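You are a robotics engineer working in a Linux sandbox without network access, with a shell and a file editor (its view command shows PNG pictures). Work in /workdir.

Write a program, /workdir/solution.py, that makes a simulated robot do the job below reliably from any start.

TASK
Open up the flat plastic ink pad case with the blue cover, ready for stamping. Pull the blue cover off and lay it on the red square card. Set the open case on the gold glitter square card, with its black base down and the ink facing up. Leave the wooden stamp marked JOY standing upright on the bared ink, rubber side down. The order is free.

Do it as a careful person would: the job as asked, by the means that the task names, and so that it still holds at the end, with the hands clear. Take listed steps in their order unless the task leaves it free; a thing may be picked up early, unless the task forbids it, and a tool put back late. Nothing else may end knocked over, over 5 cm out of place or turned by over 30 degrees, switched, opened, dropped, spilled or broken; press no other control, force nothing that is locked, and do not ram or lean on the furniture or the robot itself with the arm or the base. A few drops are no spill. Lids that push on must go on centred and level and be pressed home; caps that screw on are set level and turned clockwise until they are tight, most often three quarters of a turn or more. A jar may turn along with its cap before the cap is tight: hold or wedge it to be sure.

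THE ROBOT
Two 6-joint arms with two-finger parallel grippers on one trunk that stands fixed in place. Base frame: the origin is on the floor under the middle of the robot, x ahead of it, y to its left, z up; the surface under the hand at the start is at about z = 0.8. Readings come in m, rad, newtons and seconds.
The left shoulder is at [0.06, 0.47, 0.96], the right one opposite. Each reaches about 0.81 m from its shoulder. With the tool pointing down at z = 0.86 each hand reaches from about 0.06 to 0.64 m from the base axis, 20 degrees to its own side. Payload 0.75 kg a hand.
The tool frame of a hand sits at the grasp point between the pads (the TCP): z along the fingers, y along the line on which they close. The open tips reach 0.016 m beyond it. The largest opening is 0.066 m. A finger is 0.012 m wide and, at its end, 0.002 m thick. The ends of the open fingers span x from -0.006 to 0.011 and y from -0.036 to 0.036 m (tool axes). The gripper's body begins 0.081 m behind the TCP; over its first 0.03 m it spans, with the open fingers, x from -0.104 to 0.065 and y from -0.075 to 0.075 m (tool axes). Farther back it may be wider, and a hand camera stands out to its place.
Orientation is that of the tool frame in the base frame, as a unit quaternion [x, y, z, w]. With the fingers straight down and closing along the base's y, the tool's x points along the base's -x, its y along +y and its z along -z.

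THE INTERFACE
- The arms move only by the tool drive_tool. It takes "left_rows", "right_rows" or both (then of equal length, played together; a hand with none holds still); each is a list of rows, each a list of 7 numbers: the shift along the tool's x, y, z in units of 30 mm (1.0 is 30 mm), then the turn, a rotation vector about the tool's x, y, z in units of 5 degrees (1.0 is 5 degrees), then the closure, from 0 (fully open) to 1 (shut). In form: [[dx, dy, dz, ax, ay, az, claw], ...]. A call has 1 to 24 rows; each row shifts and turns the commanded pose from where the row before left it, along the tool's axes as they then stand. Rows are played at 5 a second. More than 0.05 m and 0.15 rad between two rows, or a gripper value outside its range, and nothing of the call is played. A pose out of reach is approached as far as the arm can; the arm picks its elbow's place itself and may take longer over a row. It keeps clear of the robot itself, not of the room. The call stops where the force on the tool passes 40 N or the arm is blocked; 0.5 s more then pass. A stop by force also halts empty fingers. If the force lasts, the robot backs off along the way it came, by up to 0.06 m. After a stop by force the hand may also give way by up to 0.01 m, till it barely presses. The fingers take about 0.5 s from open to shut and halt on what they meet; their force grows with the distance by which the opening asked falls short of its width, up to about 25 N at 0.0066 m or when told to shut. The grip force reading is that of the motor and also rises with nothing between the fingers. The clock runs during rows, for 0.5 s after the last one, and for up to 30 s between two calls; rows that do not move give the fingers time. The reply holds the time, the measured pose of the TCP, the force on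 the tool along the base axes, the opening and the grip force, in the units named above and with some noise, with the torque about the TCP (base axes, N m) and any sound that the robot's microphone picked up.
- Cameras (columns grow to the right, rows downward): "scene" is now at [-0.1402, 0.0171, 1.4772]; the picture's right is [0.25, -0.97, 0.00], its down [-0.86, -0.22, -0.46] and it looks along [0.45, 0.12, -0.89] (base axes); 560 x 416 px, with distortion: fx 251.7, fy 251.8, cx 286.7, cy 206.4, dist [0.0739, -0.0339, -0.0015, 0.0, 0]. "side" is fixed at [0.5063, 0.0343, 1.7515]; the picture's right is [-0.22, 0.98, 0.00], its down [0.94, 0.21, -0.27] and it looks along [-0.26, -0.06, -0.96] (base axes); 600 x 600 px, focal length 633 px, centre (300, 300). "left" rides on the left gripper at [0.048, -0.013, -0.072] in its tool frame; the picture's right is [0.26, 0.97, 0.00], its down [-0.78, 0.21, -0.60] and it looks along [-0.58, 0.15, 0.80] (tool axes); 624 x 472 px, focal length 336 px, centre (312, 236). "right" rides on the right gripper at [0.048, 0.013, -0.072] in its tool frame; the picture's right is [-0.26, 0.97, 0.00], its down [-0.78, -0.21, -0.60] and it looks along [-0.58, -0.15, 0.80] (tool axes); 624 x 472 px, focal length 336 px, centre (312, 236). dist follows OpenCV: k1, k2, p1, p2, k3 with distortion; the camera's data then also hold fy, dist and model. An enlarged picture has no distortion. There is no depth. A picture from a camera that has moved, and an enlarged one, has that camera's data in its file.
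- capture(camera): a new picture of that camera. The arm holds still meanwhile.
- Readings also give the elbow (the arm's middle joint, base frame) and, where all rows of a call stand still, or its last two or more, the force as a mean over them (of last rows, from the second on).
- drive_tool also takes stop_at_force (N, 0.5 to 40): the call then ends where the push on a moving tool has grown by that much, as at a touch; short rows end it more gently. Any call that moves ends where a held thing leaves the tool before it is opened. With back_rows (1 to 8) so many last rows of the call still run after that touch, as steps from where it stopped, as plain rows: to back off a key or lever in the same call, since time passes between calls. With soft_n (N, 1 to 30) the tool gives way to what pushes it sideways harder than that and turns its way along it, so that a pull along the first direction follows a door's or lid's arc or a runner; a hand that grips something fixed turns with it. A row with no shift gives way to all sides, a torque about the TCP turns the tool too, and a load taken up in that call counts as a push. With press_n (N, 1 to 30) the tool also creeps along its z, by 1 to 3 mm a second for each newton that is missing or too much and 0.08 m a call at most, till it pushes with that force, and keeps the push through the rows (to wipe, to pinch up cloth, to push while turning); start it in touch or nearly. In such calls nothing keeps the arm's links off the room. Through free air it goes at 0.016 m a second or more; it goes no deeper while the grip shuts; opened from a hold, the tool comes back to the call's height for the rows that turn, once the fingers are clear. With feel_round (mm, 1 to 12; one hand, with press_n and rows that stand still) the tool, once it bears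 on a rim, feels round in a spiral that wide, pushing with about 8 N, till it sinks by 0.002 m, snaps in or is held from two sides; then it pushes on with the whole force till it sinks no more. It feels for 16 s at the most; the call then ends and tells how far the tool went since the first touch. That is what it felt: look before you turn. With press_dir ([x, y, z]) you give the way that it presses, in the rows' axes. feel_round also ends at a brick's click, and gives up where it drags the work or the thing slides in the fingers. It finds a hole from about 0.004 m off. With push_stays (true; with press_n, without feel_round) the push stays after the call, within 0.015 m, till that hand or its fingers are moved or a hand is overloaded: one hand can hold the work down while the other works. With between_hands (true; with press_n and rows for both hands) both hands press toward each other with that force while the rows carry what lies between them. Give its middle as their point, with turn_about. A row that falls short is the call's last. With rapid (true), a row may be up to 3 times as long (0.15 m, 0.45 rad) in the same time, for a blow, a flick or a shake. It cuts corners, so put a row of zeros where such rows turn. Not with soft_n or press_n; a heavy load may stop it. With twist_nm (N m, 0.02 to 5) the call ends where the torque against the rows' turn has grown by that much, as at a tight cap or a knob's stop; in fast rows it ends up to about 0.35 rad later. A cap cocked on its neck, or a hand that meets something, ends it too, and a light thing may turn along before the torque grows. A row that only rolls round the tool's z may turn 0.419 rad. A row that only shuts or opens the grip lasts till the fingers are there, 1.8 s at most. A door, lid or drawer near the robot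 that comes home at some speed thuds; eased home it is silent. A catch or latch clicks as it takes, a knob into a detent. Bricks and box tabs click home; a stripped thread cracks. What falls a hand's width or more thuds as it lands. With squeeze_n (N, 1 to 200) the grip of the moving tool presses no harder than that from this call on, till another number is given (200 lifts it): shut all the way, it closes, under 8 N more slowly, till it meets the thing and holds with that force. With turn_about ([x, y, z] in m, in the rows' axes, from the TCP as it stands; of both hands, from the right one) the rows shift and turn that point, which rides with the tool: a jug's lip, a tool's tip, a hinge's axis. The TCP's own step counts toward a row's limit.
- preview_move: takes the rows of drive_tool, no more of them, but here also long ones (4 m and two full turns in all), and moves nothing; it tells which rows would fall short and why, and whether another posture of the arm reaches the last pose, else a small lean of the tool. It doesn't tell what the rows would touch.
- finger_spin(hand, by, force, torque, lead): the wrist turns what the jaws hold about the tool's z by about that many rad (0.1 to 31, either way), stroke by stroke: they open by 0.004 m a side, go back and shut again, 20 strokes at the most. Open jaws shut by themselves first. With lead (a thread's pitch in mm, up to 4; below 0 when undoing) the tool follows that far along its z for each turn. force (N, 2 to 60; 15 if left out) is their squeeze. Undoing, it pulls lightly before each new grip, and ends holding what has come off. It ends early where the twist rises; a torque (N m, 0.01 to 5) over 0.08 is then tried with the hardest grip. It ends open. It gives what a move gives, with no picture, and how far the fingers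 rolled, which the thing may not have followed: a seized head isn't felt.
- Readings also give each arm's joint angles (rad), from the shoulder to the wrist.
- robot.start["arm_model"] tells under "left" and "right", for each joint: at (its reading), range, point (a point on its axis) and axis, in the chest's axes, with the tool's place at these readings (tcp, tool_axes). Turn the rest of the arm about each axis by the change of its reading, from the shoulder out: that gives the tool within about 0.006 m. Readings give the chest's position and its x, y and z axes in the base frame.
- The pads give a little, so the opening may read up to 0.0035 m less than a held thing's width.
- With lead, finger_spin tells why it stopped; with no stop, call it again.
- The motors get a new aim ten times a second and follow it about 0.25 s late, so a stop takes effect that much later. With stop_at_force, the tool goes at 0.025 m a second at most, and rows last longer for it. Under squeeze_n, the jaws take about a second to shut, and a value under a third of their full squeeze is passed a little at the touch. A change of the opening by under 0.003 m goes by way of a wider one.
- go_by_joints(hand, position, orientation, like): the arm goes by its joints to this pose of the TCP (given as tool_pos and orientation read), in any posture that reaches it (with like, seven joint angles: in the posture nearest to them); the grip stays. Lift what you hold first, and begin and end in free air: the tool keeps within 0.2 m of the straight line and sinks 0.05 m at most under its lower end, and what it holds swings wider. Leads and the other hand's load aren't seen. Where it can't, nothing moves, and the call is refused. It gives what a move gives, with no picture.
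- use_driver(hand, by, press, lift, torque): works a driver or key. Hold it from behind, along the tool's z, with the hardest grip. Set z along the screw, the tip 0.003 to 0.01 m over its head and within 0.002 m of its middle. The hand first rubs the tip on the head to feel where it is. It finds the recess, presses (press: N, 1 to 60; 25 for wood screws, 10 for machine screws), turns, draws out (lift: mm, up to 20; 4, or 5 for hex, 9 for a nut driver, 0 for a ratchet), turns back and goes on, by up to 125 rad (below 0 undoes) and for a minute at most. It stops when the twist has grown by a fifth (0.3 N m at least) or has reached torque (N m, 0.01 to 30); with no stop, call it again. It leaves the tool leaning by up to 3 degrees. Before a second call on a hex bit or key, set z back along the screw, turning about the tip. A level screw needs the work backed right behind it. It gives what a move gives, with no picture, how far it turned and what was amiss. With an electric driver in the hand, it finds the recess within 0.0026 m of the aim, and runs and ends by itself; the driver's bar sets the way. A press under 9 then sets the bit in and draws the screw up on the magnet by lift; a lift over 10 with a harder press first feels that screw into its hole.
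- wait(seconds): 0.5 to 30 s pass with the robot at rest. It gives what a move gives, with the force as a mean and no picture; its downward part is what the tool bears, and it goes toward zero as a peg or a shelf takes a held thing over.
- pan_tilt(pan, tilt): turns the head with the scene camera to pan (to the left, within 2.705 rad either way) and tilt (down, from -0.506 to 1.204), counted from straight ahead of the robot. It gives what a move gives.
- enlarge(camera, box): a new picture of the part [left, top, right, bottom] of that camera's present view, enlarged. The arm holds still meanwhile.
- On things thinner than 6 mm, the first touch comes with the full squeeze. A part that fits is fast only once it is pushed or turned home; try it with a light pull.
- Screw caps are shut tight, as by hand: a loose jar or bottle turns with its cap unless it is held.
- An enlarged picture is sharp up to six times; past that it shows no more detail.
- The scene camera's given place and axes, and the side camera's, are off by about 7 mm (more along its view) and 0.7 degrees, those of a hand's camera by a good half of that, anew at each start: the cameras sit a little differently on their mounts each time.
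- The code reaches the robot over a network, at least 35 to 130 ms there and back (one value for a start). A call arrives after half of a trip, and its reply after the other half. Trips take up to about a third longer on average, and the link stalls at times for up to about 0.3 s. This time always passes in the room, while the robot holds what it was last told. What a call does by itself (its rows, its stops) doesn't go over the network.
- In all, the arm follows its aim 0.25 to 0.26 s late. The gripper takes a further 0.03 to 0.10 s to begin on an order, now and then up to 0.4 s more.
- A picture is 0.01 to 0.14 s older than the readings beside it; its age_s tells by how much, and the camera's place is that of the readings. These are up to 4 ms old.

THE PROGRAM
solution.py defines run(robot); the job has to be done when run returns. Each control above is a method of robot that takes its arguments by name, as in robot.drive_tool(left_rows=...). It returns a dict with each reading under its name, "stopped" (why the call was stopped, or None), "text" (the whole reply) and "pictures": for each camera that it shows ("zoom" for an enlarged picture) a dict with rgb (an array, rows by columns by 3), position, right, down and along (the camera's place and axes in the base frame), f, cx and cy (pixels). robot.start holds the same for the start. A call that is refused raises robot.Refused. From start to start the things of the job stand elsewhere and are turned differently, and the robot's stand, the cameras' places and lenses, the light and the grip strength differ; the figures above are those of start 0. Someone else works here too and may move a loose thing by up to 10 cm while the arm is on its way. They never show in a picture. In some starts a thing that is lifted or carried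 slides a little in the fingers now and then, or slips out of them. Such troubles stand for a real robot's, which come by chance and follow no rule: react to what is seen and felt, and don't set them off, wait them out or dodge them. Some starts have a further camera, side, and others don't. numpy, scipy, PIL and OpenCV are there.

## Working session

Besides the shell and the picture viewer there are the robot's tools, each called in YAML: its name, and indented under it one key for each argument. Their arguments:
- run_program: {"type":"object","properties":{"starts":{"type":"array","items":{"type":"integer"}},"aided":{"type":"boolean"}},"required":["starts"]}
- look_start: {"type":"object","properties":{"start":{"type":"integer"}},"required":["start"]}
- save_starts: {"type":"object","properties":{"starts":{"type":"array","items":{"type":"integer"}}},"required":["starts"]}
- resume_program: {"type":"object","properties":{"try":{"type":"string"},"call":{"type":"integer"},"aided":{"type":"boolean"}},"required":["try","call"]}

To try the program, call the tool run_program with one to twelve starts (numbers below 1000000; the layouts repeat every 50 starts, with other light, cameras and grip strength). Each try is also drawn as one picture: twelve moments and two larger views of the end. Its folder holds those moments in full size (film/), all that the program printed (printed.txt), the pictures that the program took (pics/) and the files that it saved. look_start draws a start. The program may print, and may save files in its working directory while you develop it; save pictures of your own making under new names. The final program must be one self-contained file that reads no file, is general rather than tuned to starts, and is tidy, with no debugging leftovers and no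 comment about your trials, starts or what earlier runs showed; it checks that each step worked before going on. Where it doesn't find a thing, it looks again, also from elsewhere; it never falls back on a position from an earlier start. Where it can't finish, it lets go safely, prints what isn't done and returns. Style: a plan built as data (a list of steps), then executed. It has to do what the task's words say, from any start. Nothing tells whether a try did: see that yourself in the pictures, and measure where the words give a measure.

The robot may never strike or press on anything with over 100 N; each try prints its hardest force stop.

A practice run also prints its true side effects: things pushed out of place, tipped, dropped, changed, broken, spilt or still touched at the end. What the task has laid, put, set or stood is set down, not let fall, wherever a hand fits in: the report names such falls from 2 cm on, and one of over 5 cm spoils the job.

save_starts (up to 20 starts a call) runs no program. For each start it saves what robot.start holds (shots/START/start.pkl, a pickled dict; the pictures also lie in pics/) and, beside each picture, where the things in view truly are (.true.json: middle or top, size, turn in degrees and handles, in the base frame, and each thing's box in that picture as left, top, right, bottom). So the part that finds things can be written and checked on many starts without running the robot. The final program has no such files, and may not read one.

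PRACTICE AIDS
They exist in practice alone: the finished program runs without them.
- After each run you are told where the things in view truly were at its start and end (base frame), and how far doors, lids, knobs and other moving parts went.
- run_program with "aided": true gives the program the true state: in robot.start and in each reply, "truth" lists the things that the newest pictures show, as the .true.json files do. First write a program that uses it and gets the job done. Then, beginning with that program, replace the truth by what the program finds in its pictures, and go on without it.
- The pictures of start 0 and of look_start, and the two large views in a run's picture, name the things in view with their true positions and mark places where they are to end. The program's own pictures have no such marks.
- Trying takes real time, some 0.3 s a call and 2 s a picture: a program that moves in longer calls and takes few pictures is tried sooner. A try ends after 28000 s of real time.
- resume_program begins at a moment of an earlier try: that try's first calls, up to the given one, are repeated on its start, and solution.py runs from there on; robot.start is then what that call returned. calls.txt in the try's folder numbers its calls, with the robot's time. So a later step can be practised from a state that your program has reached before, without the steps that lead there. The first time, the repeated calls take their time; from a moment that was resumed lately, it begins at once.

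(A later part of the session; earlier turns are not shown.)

```bash
cd /workdir; cat dev/p3_arm.py; cat dev/p4_job.py
```

```text
# ---------------------------------------------------------------- arms

JOINTS = [0, 1, 3, 4, 5, 6]                   # which of the seven readings are joints
MOST_ROWS = 24
FULL_OPENING = 0.066
TIP = np.array([-1.5, 0.0, 16.2]) * MM        # the lowest corner of a leaning finger, in tool axes

# A joint only follows once its command leads it by this much (falling, rising): friction and sag.
LEAD = np.array([[-3, -27, -7, -3, -4, -3], [3, 11, 8, 3, 4, 3]]) * 0.001


def hand_axes(heading, lean):
    """Fingers down, the camera's side towards heading, the wrist leaning back from there."""
    return about_up(heading) @ np.diag([1.0, -1.0, -1.0]) @ rotation([0, lean, 0])


class Arm:
    """An arm's kinematics, its last readings and its last command."""

    def __init__(self, start, side):
        model = start["arm_model"][side]
        chest = Pose(np.array(start["chest position"]), squared(start["chest axes"]))
        axes = np.array(model["axis"])[JOINTS] @ chest.R.T
        self.side = side
        self.axes = axes / np.linalg.norm(axes, axis=1, keepdims=True)
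        self.points = chest.carry(np.array(model["point"])[JOINTS])
        self.limits = np.array(model["range"])[JOINTS].T
        self.model_q = np.array(model["at"])[JOINTS]
        self.model_tool = chest @ Pose(np.array(model["tcp"]), squared(model["tool_axes"]))
        self.claw = 0.0
        self.lead = LEAD.copy()
        self.skew = np.eye(3)             # turns the tool's axes as they are read into the true ones
        self.fingers = np.zeros(3)        # how far off its reading the hand's camera sees the tool
        self.floor = TABLE                # the height at which this arm last met the table
        self.load = self.held = None      # the thing between the fingers, and its pose in tool axes
        self.origin = None                # where the load can be put back
        self.read(start)
        self.assume_command(0.0)

    def read(self, reply):
        self.reading = Pose(np.array(reply[self.side + "_tool_pos"]),
                            Rotation.from_quat(reply[self.side + "_orientation"]).as_matrix())
        self.opening = reply[self.side + "_opening"]
        q = np.array(reply[self.side + "_joint angles"])[JOINTS]
        exact = self.solve(self.reading, q)
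        self.q = q if exact is None else exact

    def assume_command(self, lead):
        """The robot has set the command itself: take it to lead the joints by this much."""
        self.aim_q = self.q + lead
        self.aim = self.reading @ self.forward(self.q)[0].inverse() @ self.forward(self.aim_q)[0]

    @property
    def tool(self):
        return Pose(self.reading.p, self.skew @ self.reading.R)

    def corrected(self, view):
        """A view of this hand's camera, placed so that it sees the fingers just where the tool is."""
        mount = (self.reading.inverse() @ view.camera).shifted(-self.fingers)
        return replace(view, camera=self.tool @ mount)

    def straighten(self, seen, axes):
        """Correct the tool's axes, given the true axes of a thing that it has seen; returns its pose then."""
        in_tool = self.tool.inverse() @ seen
        skew = axes @ seen.R.T @ self.skew
        if skew[2, 2] > np.cos(7 * DEG) and np.linalg.norm(rotation_vector(skew)) < 11 * DEG:
            self.skew = skew
        return self.tool @ in_tool

    def forward(self, q):
        """The tool's pose at these joint angles, and its Jacobian."""
        link, axes, points = Pose(np.zeros(3), np.eye(3)), [], []
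        for axis, point, turn in zip(self.axes, self.points, rotation(self.axes * (q - self.model_q)[:, None])):
            axes.append(link.R @ axis)
            points.append(link.carry(point))
            link = link @ Pose(point - turn @ point, turn)
        tool = link @ self.model_tool
        return tool, np.vstack([np.cross(axes, tool.p - points).T, np.transpose(axes)])

    def solve(self, goal, q):
        """Joint angles near q that put the tool at goal, or None."""
        for _ in range(12):
            tool, jacobian = self.forward(q)
            error = np.r_[goal.p - tool.p, rotation_vector(goal.R @ tool.R.T)]
            if np.abs(error).max() < 1e-5:
                return q
            step = np.linalg.solve(jacobian.T @ jacobian + 1e-6 * np.eye(6), jacobian.T @ error)
            q = np.clip(q + step / max(1.0, np.abs(step).max() / 0.3), *self.limits)
        return None

    def route(self, goal, q, stride=0.025):
        """Joint angles along a straight way from q to goal, turning whichever way the wrist can; or None."""
        start, goal = self.forward(q)[0], Pose(goal.p, self.skew.T @ goal.R)
        shorter = wrap(2 * np.arctan2(*Rotation.from_matrix(goal.R @ start.R.T).as_quat()[2:]))
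        for turn in (shorter, shorter - np.copysign(2 * np.pi, shorter)):
            bend = rotation_vector(start.R.T @ about_up(-turn) @ goal.R)
            length = max(np.linalg.norm(goal.p - start.p), (abs(turn) + np.linalg.norm(bend)) / 4)
            way = [q]
            for part in np.linspace(0, 1, int(length / stride) + 2)[1:]:
                axes = about_up(turn * part) @ start.R @ rotation(bend * part)
                way.append(self.solve(Pose(start.p + part * (goal.p - start.p), axes), way[-1]))
                if way[-1] is None:
                    break
            else:
                return np.array(way)
        return None

    def strain(self, goals):
        """How near the joints come to their limits at a series of goals: about 1 at ease, inf out of reach."""
        q, worst = self.q, 0.0
        for goal in goals:
            way = self.route(goal, q, stride=0.08)
            if way is None:
                return np.inf
            q = way[-1]
            spare = min((q - self.limits[0]).min(), (self.limits[1] - q).min(), q[2] - 22 * DEG)
            worst = max(worst, 1 + (15 * DEG / spare) ** 2 if spare > 8 * DEG else np.inf)
        return worst

    def commands_along(self, way):
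        """Commands that make the joints follow a way: each one leads its joint in the way it goes."""
        commands, last, lead = [], way[0], np.clip(self.aim_q - self.q, *self.lead)
        for q in way[1:]:
            moving = np.abs(q - last) > 0.001
            lead = np.where(moving, np.where(q > last, self.lead[1], self.lead[0]), lead)
            last = np.where(moving, q, last)
            commands.append(q + lead)
        return commands

    def learn_lead(self, way):
        """After a way through free air, each joint that was still moving lags by the lead that it needs."""
        going = way[-1] - way[-2]
        shown = np.array([going < -0.003, going > 0.003])
        self.lead += 0.5 * shown * (np.clip(self.aim_q - self.q, LEAD - 0.02, LEAD + 0.02) - self.lead)

    def rows_for(self, commands):
        """Rows for drive_tool that go through these commands, each with the command it leads to."""
        aim, aim_q, rows = self.aim, self.aim_q, []
        for q in commands:
            step = aim.inverse() @ self.forward(q)[0]
            count = int(max(np.linalg.norm(step.p) / 0.045, np.linalg.norm(rotation_vector(step.R)) / 0.13)) + 1
            for aim_q in np.linspace(aim_q, q, count + 1)[1:]:
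                before, aim = aim, self.forward(aim_q)[0]
                step = before.inverse() @ aim
                rows.append((np.r_[step.p / 0.03, rotation_vector(step.R) / (5 * DEG), self.claw].tolist(), aim, aim_q))
        return rows


# ---------------------------------------------------------------- handling

@dataclass(frozen=True)
class Grip:
    """A hold across a thing's width, with the camera's side of the hand towards the thing's x."""
    back: float           # how far the fingertips stand back from the thing's middle
    height: float         # of the fingertips above the thing's underside
    play: float           # by how much that height may be missed
    lean: float
    squeeze: float        # newtons

    @property
    def pose(self):
        axes = hand_axes(0.0, self.lean)
        return Pose(np.array([-self.back, 0.0, self.height]) - axes @ TIP, axes)


BY_TOUCH = -0.004         # a height that the fingertips never get to: they stop on the table

# The holding fingers can't help pinching the cover too, so they squeeze lightly.
HOLD_BASE = Grip(0.009, BY_TOUCH, 0.011, 33 * DEG, 6.5)
PULL_COVER = Grip(0.017, 0.0105, 0.002, 35 * DEG, 25.0)
BEFORE_ROLL = Grip(0.003, 0.013, 0.006, 35 * DEG, 14.0)
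AFTER_ROLL = replace(BEFORE_ROLL, height=0.034, lean=-39 * DEG)
CARRY_GRIPS = {thing: [Grip(0.002, height, play, lean * DEG, 18.0) for lean in (20, 32)]
               for things, height, play in (((CASE, COVER), 0.004, 0.003), ((PAD,), BY_TOUCH, 0.011),
                                            (STAMPS, 0.007, 0.006)) for thing in things}
# Loads are carried just over what may be in their way.
CARRY_HEIGHTS = dict.fromkeys((CASE, COVER, PAD), 0.035) | dict.fromkeys(STAMPS, 0.03)
LOOK_HEIGHT = 0.07        # of the fingertips at a first look
OVERSHOOT = 0.065         # a load this far past its target lets the hand's camera see most of the target
PARKS = {"left": Pose(np.array([0.39, 0.33, 1.03]), hand_axes(-90 * DEG, 30 * DEG)),
         "right": Pose(np.array([0.39, -0.33, 1.03]), hand_axes(90 * DEG, 30 * DEG))}
TILES = [(0.39, y) for y in (-0.27, 0.03, 0.33)]
LEFT_TILES = list(product((0.28, 0.55), (0.14, 0.44)))
RIGHT_TILES = [(x, -y) for x, y in LEFT_TILES]
SPARE_SPOTS = [level(xy, 90 * DEG) for xy in product(np.arange(0.30, 0.41, 0.02), np.arange(-0.08, 0.13, 0.02))]


class Bench:
    """The robot at its table, and where its head camera last saw the things."""

    def __init__(self, robot):
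        self.robot = robot
        self.left, self.right = self.arms = [Arm(robot.start, side) for side in ("left", "right")]
        self.seen = {}
        self.last = {}                    # where each thing was last seen or put
        self.bias = np.zeros(3)           # from the head camera's places to the hands'

    # ------------------------------------------------------------ moving

    def drive(self, arm, commands, **options):
        """Take an arm through these commanded joint angles, and notice a stop or a lost load."""
        plan, cut_short = arm.rows_for(commands), False
        for first in range(0, len(plan), MOST_ROWS):
            rows, aims, aim_qs = zip(*plan[first:first + MOST_ROWS])
            try:
                reply = self.robot.drive_tool(**{arm.side + "_rows": list(rows)}, **options)
            except self.robot.Refused as refusal:
                raise Trouble(str(refusal)) from refusal
            arm.aim, arm.aim_q = aims[-1], aim_qs[-1]
            troubles = [reply["stopped"]] if reply["stopped"] else []
            for each in self.arms:
                each.read(reply)
                if reply["stopped"]:
                    each.assume_command(0.0)
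                if each.load and each.opening < each.load.size[1] - 0.008:
                    troubles.append(f"the {each.load.name} has left the {each.side} hand")
                    each.load = None
            if troubles:
                raise Trouble("; ".join(troubles))
            cut_short |= "out of reach" in reply["text"]
        if cut_short:
            arm.assume_command(np.clip(arm.aim_q - arm.q, *arm.lead))

    def move(self, arm, goal, stride=0.025):
        way = arm.route(goal, arm.q, stride)
        if way is None:
            raise Trouble(f"the {arm.side} hand can't get to {np.round(goal.p, 2)}")
        long = np.linalg.norm(goal.p - arm.tool.p) > 0.018
        self.drive(arm, arm.commands_along(way))
        if long:
            arm.learn_lead(way)

    def nudge(self, arm, shift):
        jacobian = arm.forward(arm.aim_q)[1]
        self.drive(arm, [arm.aim_q + np.linalg.solve(jacobian, np.r_[shift, 0, 0, 0])])

    def relax(self, arm):
        """Stop pressing: command the joints to stay just where they are."""
        self.drive(arm, [arm.q + arm.lead.mean(axis=0)])

    def creep(self, arm, place, within):
        """Nudge the hand down to a place; True if it stops following first (friction swamps the forces)."""
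        lost = 0.0
        for _ in range(24):
            miss, height = place - arm.tool.p, arm.tool.p[2]
            if miss[2] > -within:
                break
            step = np.clip(miss * (0.5 * (lost < MM), 0.5 * (lost < MM), 1), -0.0025, 0.0025)
            if arm.aim.p[2] > height - 0.003:         # the joints' slack is yet to be taken up
                self.move(arm, arm.tool.shifted(step))
            else:
                self.nudge(arm, step)
            missed = arm.tool.p[2] - height - step[2]
            lost = lost + missed if missed > -0.4 * step[2] else 0.0
            if lost > 0.0045:
                self.relax(arm)
                return True
        return False

    def settle(self, arm, goal, within):
        """Come onto a pose from above, so that friction acts the same way throughout; True at a touch."""
        for _ in range(3):
            miss = goal.p - arm.tool.p
            twist = np.linalg.norm(rotation_vector(goal.R.T @ arm.tool.R))
            if miss[2] > within:
                self.move(arm, goal.shifted(UP * 0.009), 0.012)
            elif miss[2] < -0.009 or np.linalg.norm(miss[:2]) > 0.004 or twist > 2 * DEG:
                self.move(arm, goal.shifted(UP * 0.004), 0.012)
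        return self.creep(arm, goal.p, within)

    def set_fingers(self, arm, opening, **options):
        arm.claw = 1 - min(opening / FULL_OPENING, 1)
        self.drive(arm, [arm.aim_q] * 3, **options)

    def release(self, arm):
        width, arm.load = arm.load.size[1] if arm.load else FULL_OPENING, None
        self.relax(arm)
        self.set_fingers(arm, width + 0.018)

    def withdraw(self, arm):
        """Take the empty hand up and back from where it worked, and park it."""
        if arm.claw == 1:
            self.release(arm)
        if arm.tool.p[2] < TABLE + 0.1:
            self.move(arm, arm.tool.shifted(UP * 0.035 - arm.tool.R[:, 2] * 0.04), 0.015)
        arm.claw = 0.0
        if np.linalg.norm(arm.tool.p - PARKS[arm.side].p) > 0.03:
            self.move(arm, PARKS[arm.side], 0.03)

    def let_go(self):
        """Set down whatever is held, best where it came from, and park both hands."""
        for arm in sorted(self.arms, key=lambda arm: (arm.load is not None, arm is self.right)):
            with suppress(Trouble):
                if arm.load and arm.origin:
                    self.put(arm, arm.origin)
            with suppress(Trouble):
                if arm.load:
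                    self.creep(arm, arm.tool.p - UP * 0.06, MM)
            for _ in range(2):
                with suppress(Trouble):
                    self.withdraw(arm)

    # ------------------------------------------------------------ looking

    def picture(self, camera):
        return View.of(self.robot.capture(camera=camera)["pictures"][camera])

    def calibrate(self, arm):
        """Park a hand, and find its fingers in its own camera, which sits a little askew on its mount."""
        looks = [(self.picture(arm.side), arm.tool)]
        self.withdraw(arm)
        looks.append((self.picture(arm.side), arm.tool))
        fits = [(tool, *locate_fingers(view, tool, arm.opening, arm is self.right)) for view, tool in looks]
        offsets = [(tool.inverse() @ fit).p for tool, fit, share in fits if share > 0.7]
        if offsets:
            arm.fingers = np.mean(offsets, axis=0)

    def head_views(self, tiles, pan, tilt):
        self.robot.pan_tilt(pan=pan, tilt=tilt)
        whole, views = self.picture("scene"), []
        for x, y in tiles:
            corners = whole.pixels(np.array(list(product((x - 0.2, x + 0.2), (y - 0.2, y + 0.2), [TABLE]))))
            box = np.r_[corners.min(axis=0), corners.max(axis=0)].astype(int).tolist()
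            views.append((View.of(self.robot.enlarge(camera="scene", box=box)["pictures"]["zoom"]), (x, y), 0.18))
        return views

    def hand_views(self):
        """The table from above, by each empty hand in turn, in the head camera's terms."""
        views = []
        for arm, (x, y) in product(self.arms, TILES):
            if not any(each.load for each in self.arms) and y * PARKS[arm.side].p[1] > -0.02:
                with suppress(Trouble):
                    self.move(arm, replace(PARKS[arm.side], p=np.array([x, 0.8 * y, 1.03])))
                    view = arm.corrected(self.picture(arm.side))
                    views.append((replace(view, camera=view.camera.shifted(-self.bias)), (x, y), 0.24))
                self.let_go()
        return views

    def survey(self):
        """Find all things; while one is missing, look farther round and then from the hands."""
        views = []
        for look in (lambda: self.head_views(TILES, 0.0, 0.9),
                     lambda: self.head_views(LEFT_TILES, 0.4, 1.0) + self.head_views(RIGHT_TILES, -0.4, 1.0),
                     self.hand_views):
            views += look()
            self.seen = overview(views, self.last)
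            found = self.seen.keys()
            if found >= {RED, GOLD} and found & set(STAMPS) and (CASE in found or found >= {PAD, COVER}):
                break
        self.last |= self.seen

    def where(self, thing):
        if thing not in self.seen:
            raise Trouble(f"the {thing.name} is not in sight")
        return self.seen[thing].shifted(self.bias)

    def sight(self, arm, thing, guess, slack=ANYHOW, near=False):
        """A thing's pose as this hand's camera sees it, facing the same way as the guess."""
        view = arm.corrected(self.picture(arm.side))
        if arm.load not in (None, thing):
            view = view.without(arm.load, arm.tool @ arm.held)
        pose, share = refine(view, thing, guess, slack) if near else (None, 0.0)
        if share < 0.7:
            pose = locate(view, thing, guess.p, 0.12, guess.p[2], guess, slack)[1] or (pose if share > 0.5 else None)
        if pose is None:
            raise NotSeen(f"the {arm.side} hand does not see the {thing.name}")
        return pose.turned(round((guess.yaw - pose.yaw) / thing.symmetry) * thing.symmetry)

    def take_bearings(self, arm, thing, pose, turn=0.0):
        """Learn from a thing at rest how the arm's readings are off; returns the thing's pose then."""
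        pose = arm.straighten(pose, about_up(pose.yaw + turn))
        arm.floor = pose.p[2] - (self.seen[thing].p[2] - TABLE)
        return pose

    # ------------------------------------------------------------ gripping and placing

    def look_down(self, arm, thing, guess, grip):
        """Sight a thing from above its grip or, as glare or a finger may hide it there, from nearby."""
        for forward, higher in ((0.0, 0.0), (-0.04, 0.04), (0.04, 0.04)):
            with suppress(NotSeen):
                self.move(arm, (ahead(guess, forward) @ grip.pose).shifted(UP * (LOOK_HEIGHT + higher - grip.height)))
                return self.sight(arm, thing, guess)
        raise NotSeen(f"the {arm.side} hand does not find the {thing.name}")

    def hover(self, arm, thing, pose, grip):
        """Take a first look at a thing from above its grip, and follow it if it has been moved."""
        noted = self.seen[thing]
        for _ in range(3):
            guess, pose = pose, self.look_down(arm, thing, pose, grip)
            if apart(pose, guess) < 0.03:
                break
            pose = at_height(pose, guess.p[2])
        if apart(pose, noted) > 0.045:
            return self.take_bearings(arm, thing, pose)
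        pose = self.take_bearings(arm, thing, pose, wrap(noted.yaw - pose.yaw, thing.symmetry))
        self.bias = (pose.p - noted.p) * (1, 1, 0)
        return pose

    def take(self, arm, thing, pose, grip):
        """Steer the fingers round a thing by the hand's camera and shut them; returns the thing's pose."""
        arm.claw = 1 - min((thing.size[1] + 0.018) / FULL_OPENING, 1)
        clear = height = thing.size[2] - grip.height + 0.008
        for _ in range(6):
            self.settle(arm, (pose @ grip.pose).shifted(UP * height), 0.002 if height else MM)
            guess, pose = pose, self.sight(arm, thing, pose, near=True)
            if apart(pose, guess) > 0.02:
                raise Trouble(f"the {thing.name} has been moved")
            pose = self.take_bearings(arm, thing, pose)
            hand = pose.inverse() @ arm.tool
            *aside, above = hand.p - grip.pose.p - UP * height
            if np.abs(aside).max() > 0.005 or np.linalg.norm(rotation_vector(grip.pose.R.T @ hand.R)) > 5 * DEG:
                self.move(arm, arm.tool.shifted(UP * (clear - height + 0.003)))
                height = clear
            elif height:
                height = 0.0
            elif abs(above) < grip.play:
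                break
        else:
            raise Trouble(f"the {arm.side} hand does not come to rest at the {thing.name}")
        self.set_fingers(arm, 0.0, squeeze_n=grip.squeeze)
        if arm.opening > thing.size[1] + 0.002:       # the fingertips may be dragging on the table
            self.move(arm, arm.tool.shifted(UP * MM))
            self.set_fingers(arm, 0.0)
        if abs(arm.opening - thing.size[1]) > 0.005:
            raise Trouble(f"the {arm.side} hand has not got the {thing.name}")
        arm.load, arm.held, arm.origin = thing, arm.tool.inverse() @ pose, None
        return pose

    def check_load(self, arm):
        """See how the load lies in the fingers: it may have slid."""
        arm.held = arm.tool.inverse() @ self.sight(arm, arm.load, arm.tool @ arm.held, near=True)

    def lift(self, arm):
        rise = arm.floor + CARRY_HEIGHTS[arm.load] + 0.002 - (arm.tool @ arm.held).p[2]
        self.move(arm, arm.tool.shifted(UP * rise), 0.012)
        self.check_load(arm)

    def carry(self, arm, pose):
        self.move(arm, at_height(pose, arm.floor + CARRY_HEIGHTS[arm.load]) @ arm.held.inverse(), 0.018)

    def aim_at(self, arm, target, pose):
        """Carry the load just past its target, which it would else hide, and measure the target there."""
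        for _ in range(4):
            self.carry(arm, ahead(pose, OVERSHOOT))
            guess, pose = pose, self.sight(arm, target, at_height(pose, arm.floor), LEVEL)
            if apart(pose, guess) < 0.008:
                return at_height(pose, arm.floor + target.size[2])
        raise Trouble(f"the {target.name} can't be made out behind the {arm.load.name}")

    def put(self, arm, pose):
        """Carry the load to a pose, lower it till it rests and let it go."""
        self.carry(arm, pose)
        self.check_load(arm)
        goal = pose @ arm.held.inverse()
        if not self.settle(arm, goal.shifted(UP * 0.004), 0.002):
            self.creep(arm, goal.p - UP * 0.02, MM)
        self.last[arm.load] = pose.shifted(-self.bias)
        self.release(arm)

    def fetch(self, thing, ends):
        """Have a thing in the hand that best brings it to one of these ends; returns that arm and end."""
        def cost(arm, start, hold, end, first):
            stations = first + [ahead(end, OVERSHOOT), end]
            return arm.strain([station @ hold for station in stations]) + 0.2 * abs(wrap(end.yaw - start.yaw))

        options = [(cost(arm, arm.tool @ arm.held, arm.held.inverse(), end, []), arm, None, None, end)
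                   for arm in self.arms if arm.load is thing for end in ends]
        if not options:
            starts = [self.where(thing).turned(turn) for turn in (0, np.pi)]
            options = [(cost(arm, start, grip.pose, end, [start]), arm, start, grip, end)
                       for arm, start, grip, end in product(self.arms, starts, CARRY_GRIPS[thing], ends)]
        strain, arm, start, grip, end = min(options, key=lambda option: option[0])
        if strain == np.inf:
            raise OutOfReach(f"no hand gets the {thing.name} to its place")
        if grip:
            arm.origin = self.take(arm, thing, self.hover(arm, thing, start, grip), grip)
            self.lift(arm)
        return arm, end

    def bring_to_middle(self, thing):
        """Set a thing down on a free spot that both hands reach."""
        def drawback(spot):
            crowding = sum(max(0.0, 0.11 - apart(spot, self.where(other))) for other in self.seen if other is not thing)
            return 10 * crowding + apart(spot, level((0.36, 0.03), 0))

        spot = next((spot for spot in sorted(SPARE_SPOTS, key=drawback) if self.strain_of_opening(spot) < 1.4), None)
        if spot is None:
            raise Trouble("there is no spot that both hands reach")
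        arm, end = self.fetch(thing, [spot, spot.turned(np.pi)])
        self.put(arm, at_height(end, arm.floor))
        self.withdraw(arm)

    def stack(self, thing, target):
        """Set a thing on the middle of another, edges in line."""
        ends = [self.where(target).turned(turn) for turn in np.arange(0, 6, target.symmetry)]
        for other in (*STAMPS, PAD, COVER):
            covers = self.rests_on(other, target, 0.06) or other in STAMPS and self.rests_on(other, thing, 0.035)
            if covers and other not in (thing, target):
                return self.bring_to_middle(other)
        try:
            arm, end = self.fetch(thing, ends)
        except OutOfReach:
            return self.bring_to_middle(thing)
        self.put(arm, self.aim_at(arm, target, end))
        self.withdraw(arm)

    def stand_up(self):
        """Grip a fallen stamp by its ends and give it a quarter roll."""
        thing = ON_SIDE if ON_SIDE in self.seen else ON_BACK
        start = self.where(thing)
        options = [(arm.strain([start @ BEFORE_ROLL.pose, start.turned(turn) @ AFTER_ROLL.pose]) + 0.2 * abs(turn),
                    arm, turn) for arm, turn in product(self.arms, np.arange(-180, 180, 30) * DEG)]
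        strain, arm, turn = min(options, key=lambda option: option[0])
        if strain == np.inf:
            return self.bring_to_middle(thing)
        pose = self.take(arm, thing, self.hover(arm, thing, start, BEFORE_ROLL), BEFORE_ROLL)
        self.move(arm, arm.tool.shifted(UP * 0.023), 0.012)
        self.move(arm, pose.turned(turn) @ AFTER_ROLL.pose, 0.015)
        self.creep(arm, arm.tool.p - UP * 0.045, MM)
        self.withdraw(arm)

    def rests_on(self, thing, target, within):
        return thing in self.seen and target in self.seen and apart(self.seen[thing], self.seen[target]) < within

    # ------------------------------------------------------------ opening the case

    def strain_of_opening(self, case):
        case = facing_left(case)
        return max(self.right.strain([case @ HOLD_BASE.pose]),
                   self.left.strain([case.turned(np.pi) @ PULL_COVER.pose]))

    def is_open(self):
        return CASE not in self.seen and PAD in self.last

    def case_in_reach(self):
        return self.is_open() or CASE in self.seen and self.strain_of_opening(self.where(CASE)) < 1.6

    def uncover(self):
        """The right hand holds the case down while the left one pulls the cover up."""
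        left, right = self.arms
        case = self.hover(left, CASE, facing_left(self.where(CASE)).turned(np.pi), PULL_COVER)
        self.move(left, ahead(case, -0.1).shifted(UP * 0.09) @ PULL_COVER.pose)
        self.take(right, CASE, self.hover(right, CASE, facing_left(self.where(CASE)), HOLD_BASE), HOLD_BASE)
        self.move(right, right.tool.shifted(UP * -0.005))
        self.move(left, ahead(case, -0.03).shifted(UP * 0.02) @ PULL_COVER.pose)
        case = self.take(left, CASE, case, PULL_COVER)
        gap = left.tool.p[2] - right.tool.p[2]
        self.move(left, left.tool.shifted(UP * 0.004))
        for _ in range(12):
            if left.tool.p[2] - right.tool.p[2] > gap + 0.014:
                break
            self.nudge(left, UP * 0.004)
        else:
            raise Trouble("the cover does not come off")
        self.last[PAD] = self.seen[PAD] = self.seen.pop(CASE)
        left.load, left.held = COVER, left.held @ Pose(UP * CASE.mark[2], np.eye(3))
        self.carry(left, ahead(case, -0.015))
        left.origin = ahead(case, -0.09)
        self.carry(left, left.origin)
        self.withdraw(right)
        self.check_load(left)


def facing_left(pose):
    return pose if np.sin(pose.yaw) > 0 else pose.turned(np.pi)


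# ---------------------------------------------------------------- the plan

@dataclass(frozen=True)
class Step:
    name: str
    do: Callable
    done: Callable


def stacking(name, thing, target, within):
    return Step(name, lambda bench: bench.stack(thing, target), lambda bench: bench.rests_on(thing, target, within))


PLAN = [
    Step("bring the closed case within reach of both hands",
         lambda bench: bench.bring_to_middle(CASE), Bench.case_in_reach),
    Step("pull the blue cover off", Bench.uncover, Bench.is_open),
    stacking("lay the cover on the red card", COVER, RED, within=0.015),
    stacking("set the open case on the gold card", PAD, GOLD, within=0.015),
    Step("stand the stamp up if it has fallen over",
         Bench.stand_up, lambda bench: not bench.seen.keys() & {ON_SIDE, ON_BACK}),
    stacking("stand the JOY stamp on the ink", STAMP, PAD, within=0.008),
]
TRIES = 7


def run(robot):
    bench = Bench(robot)
    for arm in bench.arms:
        bench.calibrate(arm)
    bench.survey()
    tries = dict.fromkeys(PLAN, 0)
    while step := next((step for step in PLAN if tries[step] < TRIES and not step.done(bench)), None):
        tries[step] += 1
        print(f"Step: {step.name}")
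        try:
            step.do(bench)
        except Trouble as trouble:
            print(f"Trouble: {trouble}")
            bench.let_go()
        if not any(arm.load for arm in bench.arms):
            bench.survey()
    bench.let_go()
    missing = [step.name for step in PLAN if not step.done(bench)]
    print("Not done: " + "; ".join(missing) if missing else "All done.")
```

```bash
cd /workdir; cat dev/p2_vision.py; cat dev/tail.py
```

```text
# ---------------------------------------------------------------- vision

# Strokes of the stamp's label in mm from its middle, and their width.
LETTERS = [[(-6.3, 6.6), (-6.3, -4.6), (-7.3, -6.2), (-9.6, -6.2), (-10.6, -4.6), (-10.6, -1.5)],
           [(-2.1, -4.8), (-2.1, 4.8), (-1, 6.3), (1.2, 6.3), (2.3, 4.8), (2.3, -4.8), (1.2, -6.3),
            (-1, -6.3), (-2.1, -4.8)],
           [(6.1, 6.5), (8.3, -0.3), (8.3, -6.5)], [(10.3, 6.5), (8.3, -0.3)]]
LETTER_WIDTH, BORDER_WIDTH = 2.8, 0.8

# Outline of the fingers in the left hand's camera: four corners each, in tool axes, with y counted
# from the jaw's face. The right hand's camera is its mirror image.
FINGERS = np.array([[[14.5, -16.5, -16.6], [8.8, 0.5, 16.9], [-1.2, 0.8, 15.8], [-15.3, -3.1, -20.1]],
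                    [[14.6, 15.8, -15.1], [8.6, 0.4, 16.4], [-1.8, 0.5, 16.5], [-16.1, 4.7, -20.8]]]) * MM


@dataclass(frozen=True)
class View:
    """A picture without distortion and the pose of its camera (axes: right, down, along)."""
    rgb: np.ndarray
    camera: Pose
    f: float
    centre: np.ndarray

    @staticmethod
    def of(picture):
        camera = Pose(np.array(picture["position"]), squared([picture[axis] for axis in ("right", "down", "along")]))
        return View(np.asarray(picture["rgb"], np.float32), camera, picture["f"],
                    np.array([picture["cx"], picture["cy"]]) - 0.5)

    def pixels(self, points):
        ray = (points - self.camera.p) @ self.camera.R
        return self.centre + self.f * ray[..., :2] / np.maximum(ray[..., 2:], 1e-3)

    def from_above(self, middle, half, z, step):
        """The plane at height z as a map (rows along y, columns along x), where it is seen, its grid."""
        xs, ys = (m + np.arange(-h, h, step) for m, h in zip(middle, half))
        grid = np.dstack(np.meshgrid(xs, ys) + (np.full((len(ys), len(xs)), z),))
        uv = self.pixels(grid).astype(np.float32)
        shrink = self.f * step / abs(self.camera.p[2] - z)
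        rgb = blur(self.rgb, 0.4 * shrink) if shrink > 1.5 else self.rgb
        seen = ((uv > 0) & (uv < np.array(rgb.shape[1::-1]) - 1)).all(axis=2)
        return cv2.remap(rgb, uv, None, cv2.INTER_LINEAR, borderMode=cv2.BORDER_REPLICATE), seen, grid

    def without(self, thing, pose):
        """The view with a thing blacked out, so that it counts as hiding what is behind it."""
        length, width, height = np.add(thing.size, 0.002)
        corners = np.array(list(product((-length / 2, length / 2), (-width / 2, width / 2), (0, height))))
        outline = cv2.convexHull(np.int32(self.pixels(pose.carry(corners)).round()))
        return replace(self, rgb=cv2.fillConvexPoly(self.rgb.copy(), outline, (0, 0, 0)))


def blur(image, sigma):
    return cv2.GaussianBlur(image, (0, 0), sigma)


def disc(size):
    return cv2.getStructuringElement(cv2.MORPH_ELLIPSE, (size, size))


def reshaped(mask, operation, size):
    return cv2.morphologyEx(np.uint8(mask), operation, disc(size)) > 0


def pinkness(r, g, b):
    """High on the stamp's rubber, and alike on its wood and the table."""
    return (r - 2 * g + b) / (r + 2 * g + b + 40)


def evidence(rgb, seen, look):
    """For a map in 1 mm steps: 1 where a look shows, -1 where it doesn't, 0 where it may be hidden."""
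    r, g, b = np.moveaxis(blur(rgb, 0.8), 2, 0)
    grey = rgb.mean(axis=2)
    wood = seen & (r > 1.15 * b) & (grey > 45)
    if wood.sum() < 100:
        return np.zeros(seen.shape, np.float32)
    blue = reshaped((b - r > 0.22 * (b + r + 20)) & (b - g > 0.1 * (b + g + 20)), cv2.MORPH_CLOSE, 13)
    hidden = blue | (grey < 0.42 * np.median(grey[wood]))
    pink = pinkness(r, g, b) - np.median(pinkness(r, g, b)[wood])
    if look == "red":
        shows = r - g > 0.3 * (r + g + 20)
    elif look == "rubber":
        shows = pink > 0.08
    elif look == "foam":
        stripe = cv2.morphologyEx((b - r) / (b + r + 20), cv2.MORPH_TOPHAT, disc(9)) > 0.05
        shows = reshaped(stripe & reshaped(pink > 0.02, cv2.MORPH_DILATE, 7) & ~hidden, cv2.MORPH_DILATE, 5)
    elif look == "gold":
        yellow = blur((g - b) / (g + b + 20), 1.2)
        sparkle = np.abs(blur(grey, 0.6) - blur(grey, 2.0)) / (blur(grey, 2.0) + 10)
        sparkle = cv2.medianBlur(np.uint8(np.minimum(blur(sparkle, 1.0) * 1000, 255)), 7) / 1000
        shows = (yellow - np.median(yellow[wood]) + 3 * sparkle > 0.2) & (sparkle > 0.012) & (yellow > 0.1)
        shows &= r - g < 0.3 * (r + g + 20)
        glare = reshaped(np.minimum(r, g) > 240, cv2.MORPH_CLOSE, 9)
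        hidden = reshaped((hidden | glare) & ~shows, cv2.MORPH_DILATE, 5)
        shows = reshaped(shows | hidden | ~seen, cv2.MORPH_ERODE, 5) & ~hidden
    else:
        count, patches = cv2.connectedComponents(np.uint8(blue & seen))
        strokes = reshaped(blue, cv2.MORPH_ERODE, 5) & (cv2.morphologyEx(r, cv2.MORPH_TOPHAT, disc(9)) > 0.3 * b)
        lettered = (np.bincount(patches[strokes], minlength=count) > 80)[patches]
        shows = blue & (lettered == (look == "cover"))
    return np.float32(np.where(shows, 1, np.where(hidden, 0, -1)) * seen)


def rectangle_kernels(length, width, yaw, step):
    """Weights of a turned rectangle and of a band around it."""
    reach = int((np.hypot(length, width) / 2 + 0.012) / step)
    x, y = np.meshgrid(*[np.arange(-reach, reach + 1) * step] * 2)
    out = np.maximum(np.abs(x * np.cos(yaw) + y * np.sin(yaw)) - length / 2,
                     np.abs(y * np.cos(yaw) - x * np.sin(yaw)) - width / 2)
    inside = np.clip(0.5 - out / step, 0, 1)
    band = np.clip(0.5 - (out - 0.008) / step, 0, 1) - inside
    return np.float32(inside / inside.sum()), np.float32(band / band.sum())


def match_colour(view, thing, middle, half, floor, expected):
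    """The place of a coloured mark that most of the picture speaks for and little against, with a score.

    A mark that is partly hidden fits in several ways: of these, the one nearest the expected pose wins.
    """
    length, width, low, high, _ = thing.mark
    rgb, seen, grid = view.from_above(middle, np.add(half, 0.06), floor + (low + high) / 2, MM)
    votes = evidence(rgb, seen, thing.look)
    allowed = (np.abs(grid[..., :2] - middle) <= half).all(axis=2)
    nearness = np.exp(-np.square((grid - expected.p)[..., :2] / 0.025).sum(axis=2)) if expected else 0 * votes
    best = (0.0, None)
    for step, yaws in ((2, np.arange(0, thing.symmetry, 4 * DEG)), (1, np.arange(-3, 4) * DEG)):
        pro, contra = (blur(np.maximum(sign * votes, 0), 0.4 * step)[::step, ::step] for sign in (1, -1))
        best, yaws = (0.0, None), yaws + (best[1].yaw if best[1] else 0)
        for yaw in yaws:
            inside, band = rectangle_kernels(length, width, yaw, step * MM)
            shown, missing, framed, spilt = (cv2.filter2D(image, -1, kernel, borderType=cv2.BORDER_CONSTANT)
                                             for kernel in (inside, band) for image in
                                             ((pro, contra) if kernel is inside else (contra, pro)))
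            score = (shown + framed / 2 - missing - spilt / 2) / 1.5
            score *= allowed[::step, ::step] & (shown > 0.12) & (missing < 0.25 * shown + 0.04) & (spilt < 0.45)
            if expected:
                alignment = np.exp(-(wrap(yaw - expected.yaw, thing.symmetry) / 0.3) ** 2)
                score *= 1 + 0.3 * alignment * nearness[::step, ::step]
            at = np.unravel_index(score.argmax(), score.shape)
            if score[at] > best[0]:
                best = (score[at], level(grid[::step, ::step][at], yaw, floor))
        if best[1] is None:
            break
    return best


def match_foam(view, thing, middle, half, floor, expected):
    """A stamp on its side, by the grey stripe of foam between its wood and its rubber."""
    def rubber_ahead(pose):
        line = np.linspace((0.0028, -0.02, thing.mark[3]), (0.0028, 0.02, thing.mark[3]), 40)
        column, row = view.pixels(pose.carry(line)).T
        return pinkness(*(map_coordinates(view.rgb[..., c], [row, column], order=1) for c in range(3))).mean()

    score, stripe = match_colour(view, thing, middle, half, floor, expected)
    return score, stripe and ahead(max(stripe, stripe.turned(np.pi), key=rubber_ahead), -0.009)


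def detail(image):
    """An image without its broad shading and glare."""
    return image - blur(image, 4)


def label_template():
    """The stamp's top in 1 mm steps: light wood, dark letters and border."""
    image = np.full((290, 490), 255, np.uint8)
    length, width = STAMP.mark[0] / MM / 2, STAMP.mark[1] / MM / 2
    border = [(-length, -width), (length, -width), (length, width), (-length, width), (-length, -width)]
    for line, thickness in [(stroke, LETTER_WIDTH) for stroke in LETTERS] + [(border, BORDER_WIDTH)]:
        cv2.polylines(image, [np.int32(np.array(line) * 10 + (245, 145))], False, 0, int(thickness * 10))
    return detail(blur(np.float32(cv2.resize(image, (49, 29), interpolation=cv2.INTER_AREA)), 0.9))


def match_label(view, thing, middle, half, floor, expected):
    """The place where the label fits best, among dark spots on wood and where it is expected, with a score."""
    rgb, seen, grid = view.from_above(middle, np.add(half, 0.03), floor + thing.mark[3], MM)
    grey = blur(rgb.mean(axis=2), 0.7)
    smooth = blur(rgb, 8)
    wooden = (smooth[..., 0] > 1.15 * smooth[..., 2]) | (smooth[..., 0] > np.maximum(smooth[..., 2], 180))
    likely = seen & wooden & (np.abs(grid[..., :2] - middle) <= half).all(axis=2)
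    letters = (blur(grey, 14) - blur(grey, 5)) / (blur(grey, 14) + 10) * likely
    peaks = np.argwhere((letters == cv2.dilate(letters, np.ones((15, 15)))) & (letters > 0.03))
    image, template, best = detail(grey), label_template(), (0.0, None)
    spots = sorted(peaks, key=lambda at: -letters[tuple(at)])[:25]
    if expected:
        spots += list(np.argwhere(np.abs(grid - expected.p)[..., :2].max(axis=2) < 0.6 * MM)[:1])
    for row, column in spots:
        for yaw in np.arange(0, 360, 4) * DEG:
            axes = about_up(yaw)[:2, :2]
            onto_map = np.c_[axes, np.array([column, row]) - axes @ (33, 23)]
            patch = cv2.warpAffine(image, onto_map, (67, 47), flags=cv2.INTER_LINEAR | cv2.WARP_INVERSE_MAP)
            _, score, _, corner = cv2.minMaxLoc(cv2.matchTemplate(patch, template, cv2.TM_CCOEFF_NORMED))
            if score > best[0]:
                best = (score, level(grid[row, column, :2] + axes @ np.subtract(corner, 9) * MM, yaw, floor))
    return best


def slab_points(length, width, low, high, radius):
    """Points on a rounded slab whose hull is its outline from any side."""
    bevel = min(0.0015, (high - low) / 4)
    rings = [(low, 0.0), (high - bevel, 0.0), (high - 0.3 * bevel, 0.3 * bevel), (high, bevel)]
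    return np.array([[sx * (length / 2 - radius + (radius - inset) * np.cos(angle)),
                      sy * (width / 2 - radius + (radius - inset) * np.sin(angle)), z]
                     for sx in (-1, 1) for sy in (-1, 1) for z, inset in rings
                     for angle in np.linspace(0, np.pi / 2, 4)])


def sample_outline(corners, pixels):
    """Points along a chain of corners, some four pixels apart, and their normals in the picture."""
    points, normals = [], []
    for a, b, way in zip(corners, corners[1:], np.diff(pixels, axis=0)):
        count = int(np.linalg.norm(way) / 4)
        if count >= 4:
            points.append(a + np.outer((np.arange(1, count - 1) + 0.5) / count, b - a))
            normals.append(np.tile([way[1], -way[0]] / np.linalg.norm(way), (count - 2, 1)))
    if not points:
        return np.zeros((0, 3)), np.zeros((0, 2))
    return np.vstack(points), np.vstack(normals)


def find_edges(image, pixels, normals, reach, line):
    """Along each normal: how far off the strongest fall (or dark line) lies, and how strong it is."""
    offsets = np.arange(-reach - 3, reach + 3.01, 0.5)
    at = pixels[:, None] + offsets[:, None] * normals[:, None]
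    profile = map_coordinates(image, [at[..., 1], at[..., 0]], order=1, cval=np.nan)
    if line:
        response = np.minimum(profile[:, :-8], profile[:, 8:]) - profile[:, 4:-4]
    else:
        response = profile[:, 2:-6] - profile[:, 6:-2]
    response, offsets = np.nan_to_num(response), offsets[4:-4]
    strength = response.max(axis=1)
    close = np.abs(offsets - offsets[response.argmax(axis=1), None]) <= 2
    weight = np.maximum(response - 0.5 * strength[:, None], 0) * close + 1e-9
    return (weight * offsets).sum(axis=1) / weight.sum(axis=1), strength


def fit_outline(view, image, outline, pose, slack, reaches, line=False):
    """Shift and turn a pose till its outline lies on the image's edges; slack bounds the six changes.

    outline(pose) gives points in the pose's axes and their normals. Returns the pose and the share
    of the outline that the picture confirms.
    """
    def moved(change):
        return Pose(pose.p + change[:3], rotation(change[3:]) @ pose.R)

    change, share = np.zeros(6), 0.0
    for reach in reaches:
        points, normals = outline(moved(change))
        if len(points) < 12:
            return pose, 0.0
        pixels = view.pixels(moved(change).carry(points))
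        offset, strength = find_edges(image, pixels, normals, reach, line)
        clear = strength > max(5.0, 0.15 * np.percentile(strength, 80))
        slopes = np.array([((view.pixels(moved(change + nudge).carry(points)) - pixels) * normals).sum(axis=1)
                           for nudge in np.eye(6) * 1e-5]).T / 1e-5
        step, prior = np.zeros(6), 1 / np.square(slack)
        for scale in np.geomspace(reach, max(0.5, reach / 6), 6):
            weight = clear / (1 + ((offset - slopes @ step) / scale) ** 2) ** 2 / (2 + reach) * 2
            step = np.linalg.solve(slopes.T @ (slopes * weight[:, None]) + np.diag(prior),
                                   slopes.T @ (weight * offset) - prior * change)
        change = change + step
        share = np.mean(clear & (np.abs(offset - slopes @ step) < 1.0))
    return moved(change), share


def refine(view, thing, pose, slack):
    """The exact pose of a thing, from the outline of its mark, and the share of it that was seen."""
    r, g, b = np.moveaxis(blur(view.rgb, 0.7), 2, 0)
    image = {"cover": b - r, "ink": np.minimum(b - r, 0), "red": r - g, "label": (r + g) / 2}.get(thing.look)
    if image is None:
        return pose, 0.0
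    image[reshaped(~view.rgb.any(axis=2), cv2.MORPH_DILATE, 5)] = np.nan
    model = np.vstack([slab_points(*slab) for slab in (thing.mark, thing.foot) if slab])

    def outline(guess):
        pixels = view.pixels(guess.carry(model))
        hull = cv2.convexHull(np.float32(pixels), returnPoints=False)[:, 0]
        hull = np.append(hull, hull[0])
        return sample_outline(model[hull], pixels[hull])

    scale = view.f * MM / np.linalg.norm(view.camera.p - pose.p)
    wide = max(4.0, scale * (3 if thing.look == "label" else 7))
    return fit_outline(view, image, outline, pose, np.array(slack), (wide, wide, wide / 2, 3, 2, 2),
                       line=thing.look == "label")


def locate_fingers(view, tool, opening, mirrored):
    """Where the tool is as its camera sees it, given where it is read, and the share of outline seen."""
    fingers = FINGERS + np.array([[[0, -0.5, 0]], [[0, 0.5, 0]]]) * opening
    fingers = [fingers[0, ::-1], fingers[1]]
    if mirrored:
        fingers = [finger[::-1] * (1, -1, 1) for finger in fingers]

    def outline(guess):
        parts = [sample_outline(finger[::-1], view.pixels(guess.carry(finger[::-1]))) for finger in fingers]
        return tuple(np.vstack(part) for part in zip(*parts))

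    image = -blur(np.minimum(view.rgb.mean(axis=2), 130), 0.7)
    return fit_outline(view, image, outline, tool, np.array([0.005] * 3 + [0.004] * 3), (30, 24, 12, 6, 3, 2))


# How far a fit may shift (x, y, z) and turn (about x, y, z) from where it begins.
ANYHOW = (0.02, 0.02, 0.02, 0.1, 0.1, 0.2)
LEVEL = (0.005, 0.005, 0.004, 0.002, 0.002, 0.05)
ON_THE_TABLE = (0.005, 0.005, 0.0001, 0.001, 0.001, 0.05)


def locate(view, thing, middle, half, floor, expected, slack):
    """A score and the pose (or None) of a thing that rests at height floor within half of middle.

    Its outline makes the pose exact, and backs a weak match that lies where the thing is expected.
    """
    match, least = {"label": (match_label, 0.64), "foam": (match_foam, 0.6),
                    "rubber": (match_colour, 0.76)}.get(thing.look, (match_colour, 0.2))
    score, pose = match(view, thing, np.asarray(middle[:2]), np.broadcast_to(half, 2), floor, expected)
    exact, share = refine(view, thing, pose, slack) if score > 0.65 * least else (None, 0.0)
    if score > least or share > 0.7 and expected and apart(exact, expected) < 0.06:
        return score, exact if share > 0.35 else pose
    return 0.0, None


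def overview(views, last):
    """Where the things are in these (view, middle, half), given where they were last."""
    def find(thing, among):
        fits = [(*locate(view, thing, middle, half, TABLE, last.get(thing), ON_THE_TABLE), view.camera.p)
                for view, middle, half in among]
        return max(fits, key=lambda fit: fit[0], default=(0.0, None, None))[1:]

    seen, eyes, rest = {}, {}, views
    for thing in (STAMP, PAD, COVER, RED, GOLD):
        seen[thing], eyes[thing] = find(thing, rest)
        if seen[thing] and thing in (STAMP, COVER):
            rest = [(view.without(thing, seen[thing]), middle, half) for view, middle, half in rest]
    if not seen[STAMP]:
        near = [(view, middle, half) for view, middle, half in views
                if STAMP not in last or apart(level(middle, 0), last[STAMP]) < 0.35]
        for thing in (ON_SIDE, ON_BACK):
            seen[thing], eyes[thing] = find(thing, near)
        # Seen aslant the two look alike, but on its back the foam lies nearer than the rubber.
        if seen[ON_SIDE] and seen[ON_BACK]:
            rubber_first = seen[ON_SIDE].R[:, 0] @ (eyes[ON_SIDE] - seen[ON_SIDE].p) > 0
            seen[ON_BACK if rubber_first else ON_SIDE] = None
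    for stamp in STAMPS:
        if seen.get(stamp) and seen[PAD]:
            ray = eyes[stamp] - seen[stamp].p - UP * stamp.size[2]
            on_ink = seen[stamp].shifted(ray / ray[2] * PAD.size[2])
            if apart(on_ink, seen[PAD]) < 0.035:
                seen[stamp] = on_ink
    if seen[COVER] and not seen[PAD] and (PAD not in last or apart(seen[COVER], last[PAD]) < 0.04):
        seen[CASE], seen[COVER] = find(CASE, views)[0], None
    return {thing: pose for thing, pose in seen.items() if pose}


# ---- development wrapper
import pickle, traceback, time
np.set_printoptions(precision=1, suppress=True, linewidth=200)
TN = {'closed case': 'blue ink pad', 'open case': 'blue ink pad', 'blue cover': 'blue ink pad lid', 'JOY stamp': 'joy stamp', 'stamp on its side': 'joy stamp', 'stamp on its back': 'joy stamp', 'red card': 'red square card', 'gold card': 'gold glitter card'}
class Proxy:
    def __init__(s, robot):
        s._r = robot; s.start = robot.start; s.Refused = robot.Refused; s.truth = {}; s.n = 0; s.log = []; s.last = robot.start; s.f = open('trace.txt', 'w')
        for t in robot.start.get('truth', []): s.truth[t['name']] = t
    def __getattr__(s, name):
        def call(**kw):
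            r = getattr(s._r, name)(**kw); s.n += 1
            for t in r.get('truth', []): s.truth[t['name']] = t
            if name == 'drive_tool':
                h = 'left' if 'left_rows' in kw else 'right'; s.last = r
                s.note('  %s %2d rows -> %s op %.1f F %s | other z %.1f op %.1f %s' % (h[0], len(kw[h + '_rows']), np.array(r[h + '_tool_pos']) * 1000, r[h + '_opening'] * 1000, np.array(r[h + '_contact_force']),
                       r[('left' if h == 'right' else 'right') + '_tool_pos'][2] * 1000, r[('left' if h == 'right' else 'right') + '_opening'] * 1000, r['text'] if r['stopped'] or 'sound' in r['text'] or 'short' in r['text'] else ''))
            return r
        return call
    def note(s, text):
        s.f.write('%3d %s\n' % (s.n, text)); s.f.flush()
PX = None
def fmt(p): return 'None' if p is None else '%s yaw %.1f tilt %s' % (p.p * 1000, p.yaw / DEG, p.R[:2, 2] / DEG)
def tr(name):
    t = PX.truth.get(TN[name]); return t and '%s y%d t%d' % (np.round(np.array(t['centre']) * 1000).astype(int).tolist(), t['yaw'], t['tilt'])
def pack(v): return (np.uint8(v.rgb), v.camera.p, v.camera.R, v.f, v.centre)
_sight, _overview, _run, _print, _picture = Bench.sight, overview, run, print, Bench.picture
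def print(*a):
    _print(*a); PX.note(' '.join(map(str, a)))
def picture(self, cam):
    self.lastview = _picture(self, cam); return self.lastview
def sight(self, arm, thing, guess, *a, **k):
    p = None
    try:
        p = _sight(self, arm, thing, guess, *a, **k); return p
    finally:
        v = arm.corrected(self.lastview); h = arm.load and arm.tool @ arm.held
        PX.log.append(('hand', PX.n, pack(v), thing.name, (guess.p, guess.R), (a, k, arm.load and (arm.load.name, h.p, h.R)), p and (p.p, p.R), dict(PX.truth)))
        PX.note('SEE %s %s %s | off %s | true %s' % (arm.side[0], thing.name, fmt(p), p and (p.p - guess.p) * 1000, tr(thing.name)))
Bench.sight, Bench.picture = sight, picture
_learn = Arm.learn_lead
def learn(self, way):
    want = self.forward(way[-1])[0].p; going = way[-1] - way[-2]
    extra = np.where(going > 0, self.lead[1] - LEAD[1], self.lead[0] - LEAD[0])
    raw = self.forward(self.q - extra)[0].p
    PX.log.append(('lead', PX.n, self.side, self.reading.p - want, raw - want, want - self.forward(way[-2])[0].p, self.lead.copy()))
    _learn(self, way)
Arm.learn_lead = learn
def overview(views, *a):
    s = _overview(views, *a)
    PX.log.append(('head', PX.n, [(pack(v), m, h) for v, m, h in views], {t.name: (p.p, p.R) for t, p in s.items()}, dict(PX.truth)))
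    for t, p in s.items(): PX.note('HEAD %s %s | true %s' % (t.name, fmt(p), tr(t.name)))
    return s
def run(robot):
    global PX
    PX = Proxy(robot)
    if robot.start['t'] > 1:
        for h in ('left', 'right'):
            try: robot.go_by_joints(hand=h, position=list(robot.start[h + '_tool_pos']), orientation=list(robot.start[h + '_orientation']), like=list(robot.start[h + '_joint angles']))
            except robot.Refused as x: _print('sync', x)
    try: _run(PX)
    finally:
        pickle.dump(PX.log, open('log.pkl', 'wb'))
        T = PX.truth
        if T:
            for a, b in (('blue ink pad lid', 'red square card'), ('blue ink pad', 'gold glitter card'), ('joy stamp', 'blue ink pad')):
                if a in T and b in T: print('RESULT', a, np.round((np.array(T[a]['centre']) - T[b]['centre']) * 1000), 'yaw %.0f' % (wrap((T[a]['yaw'] - T[b]['yaw']) * DEG, np.pi / 2) / DEG), 'tilt', T[a]['tilt'])
```

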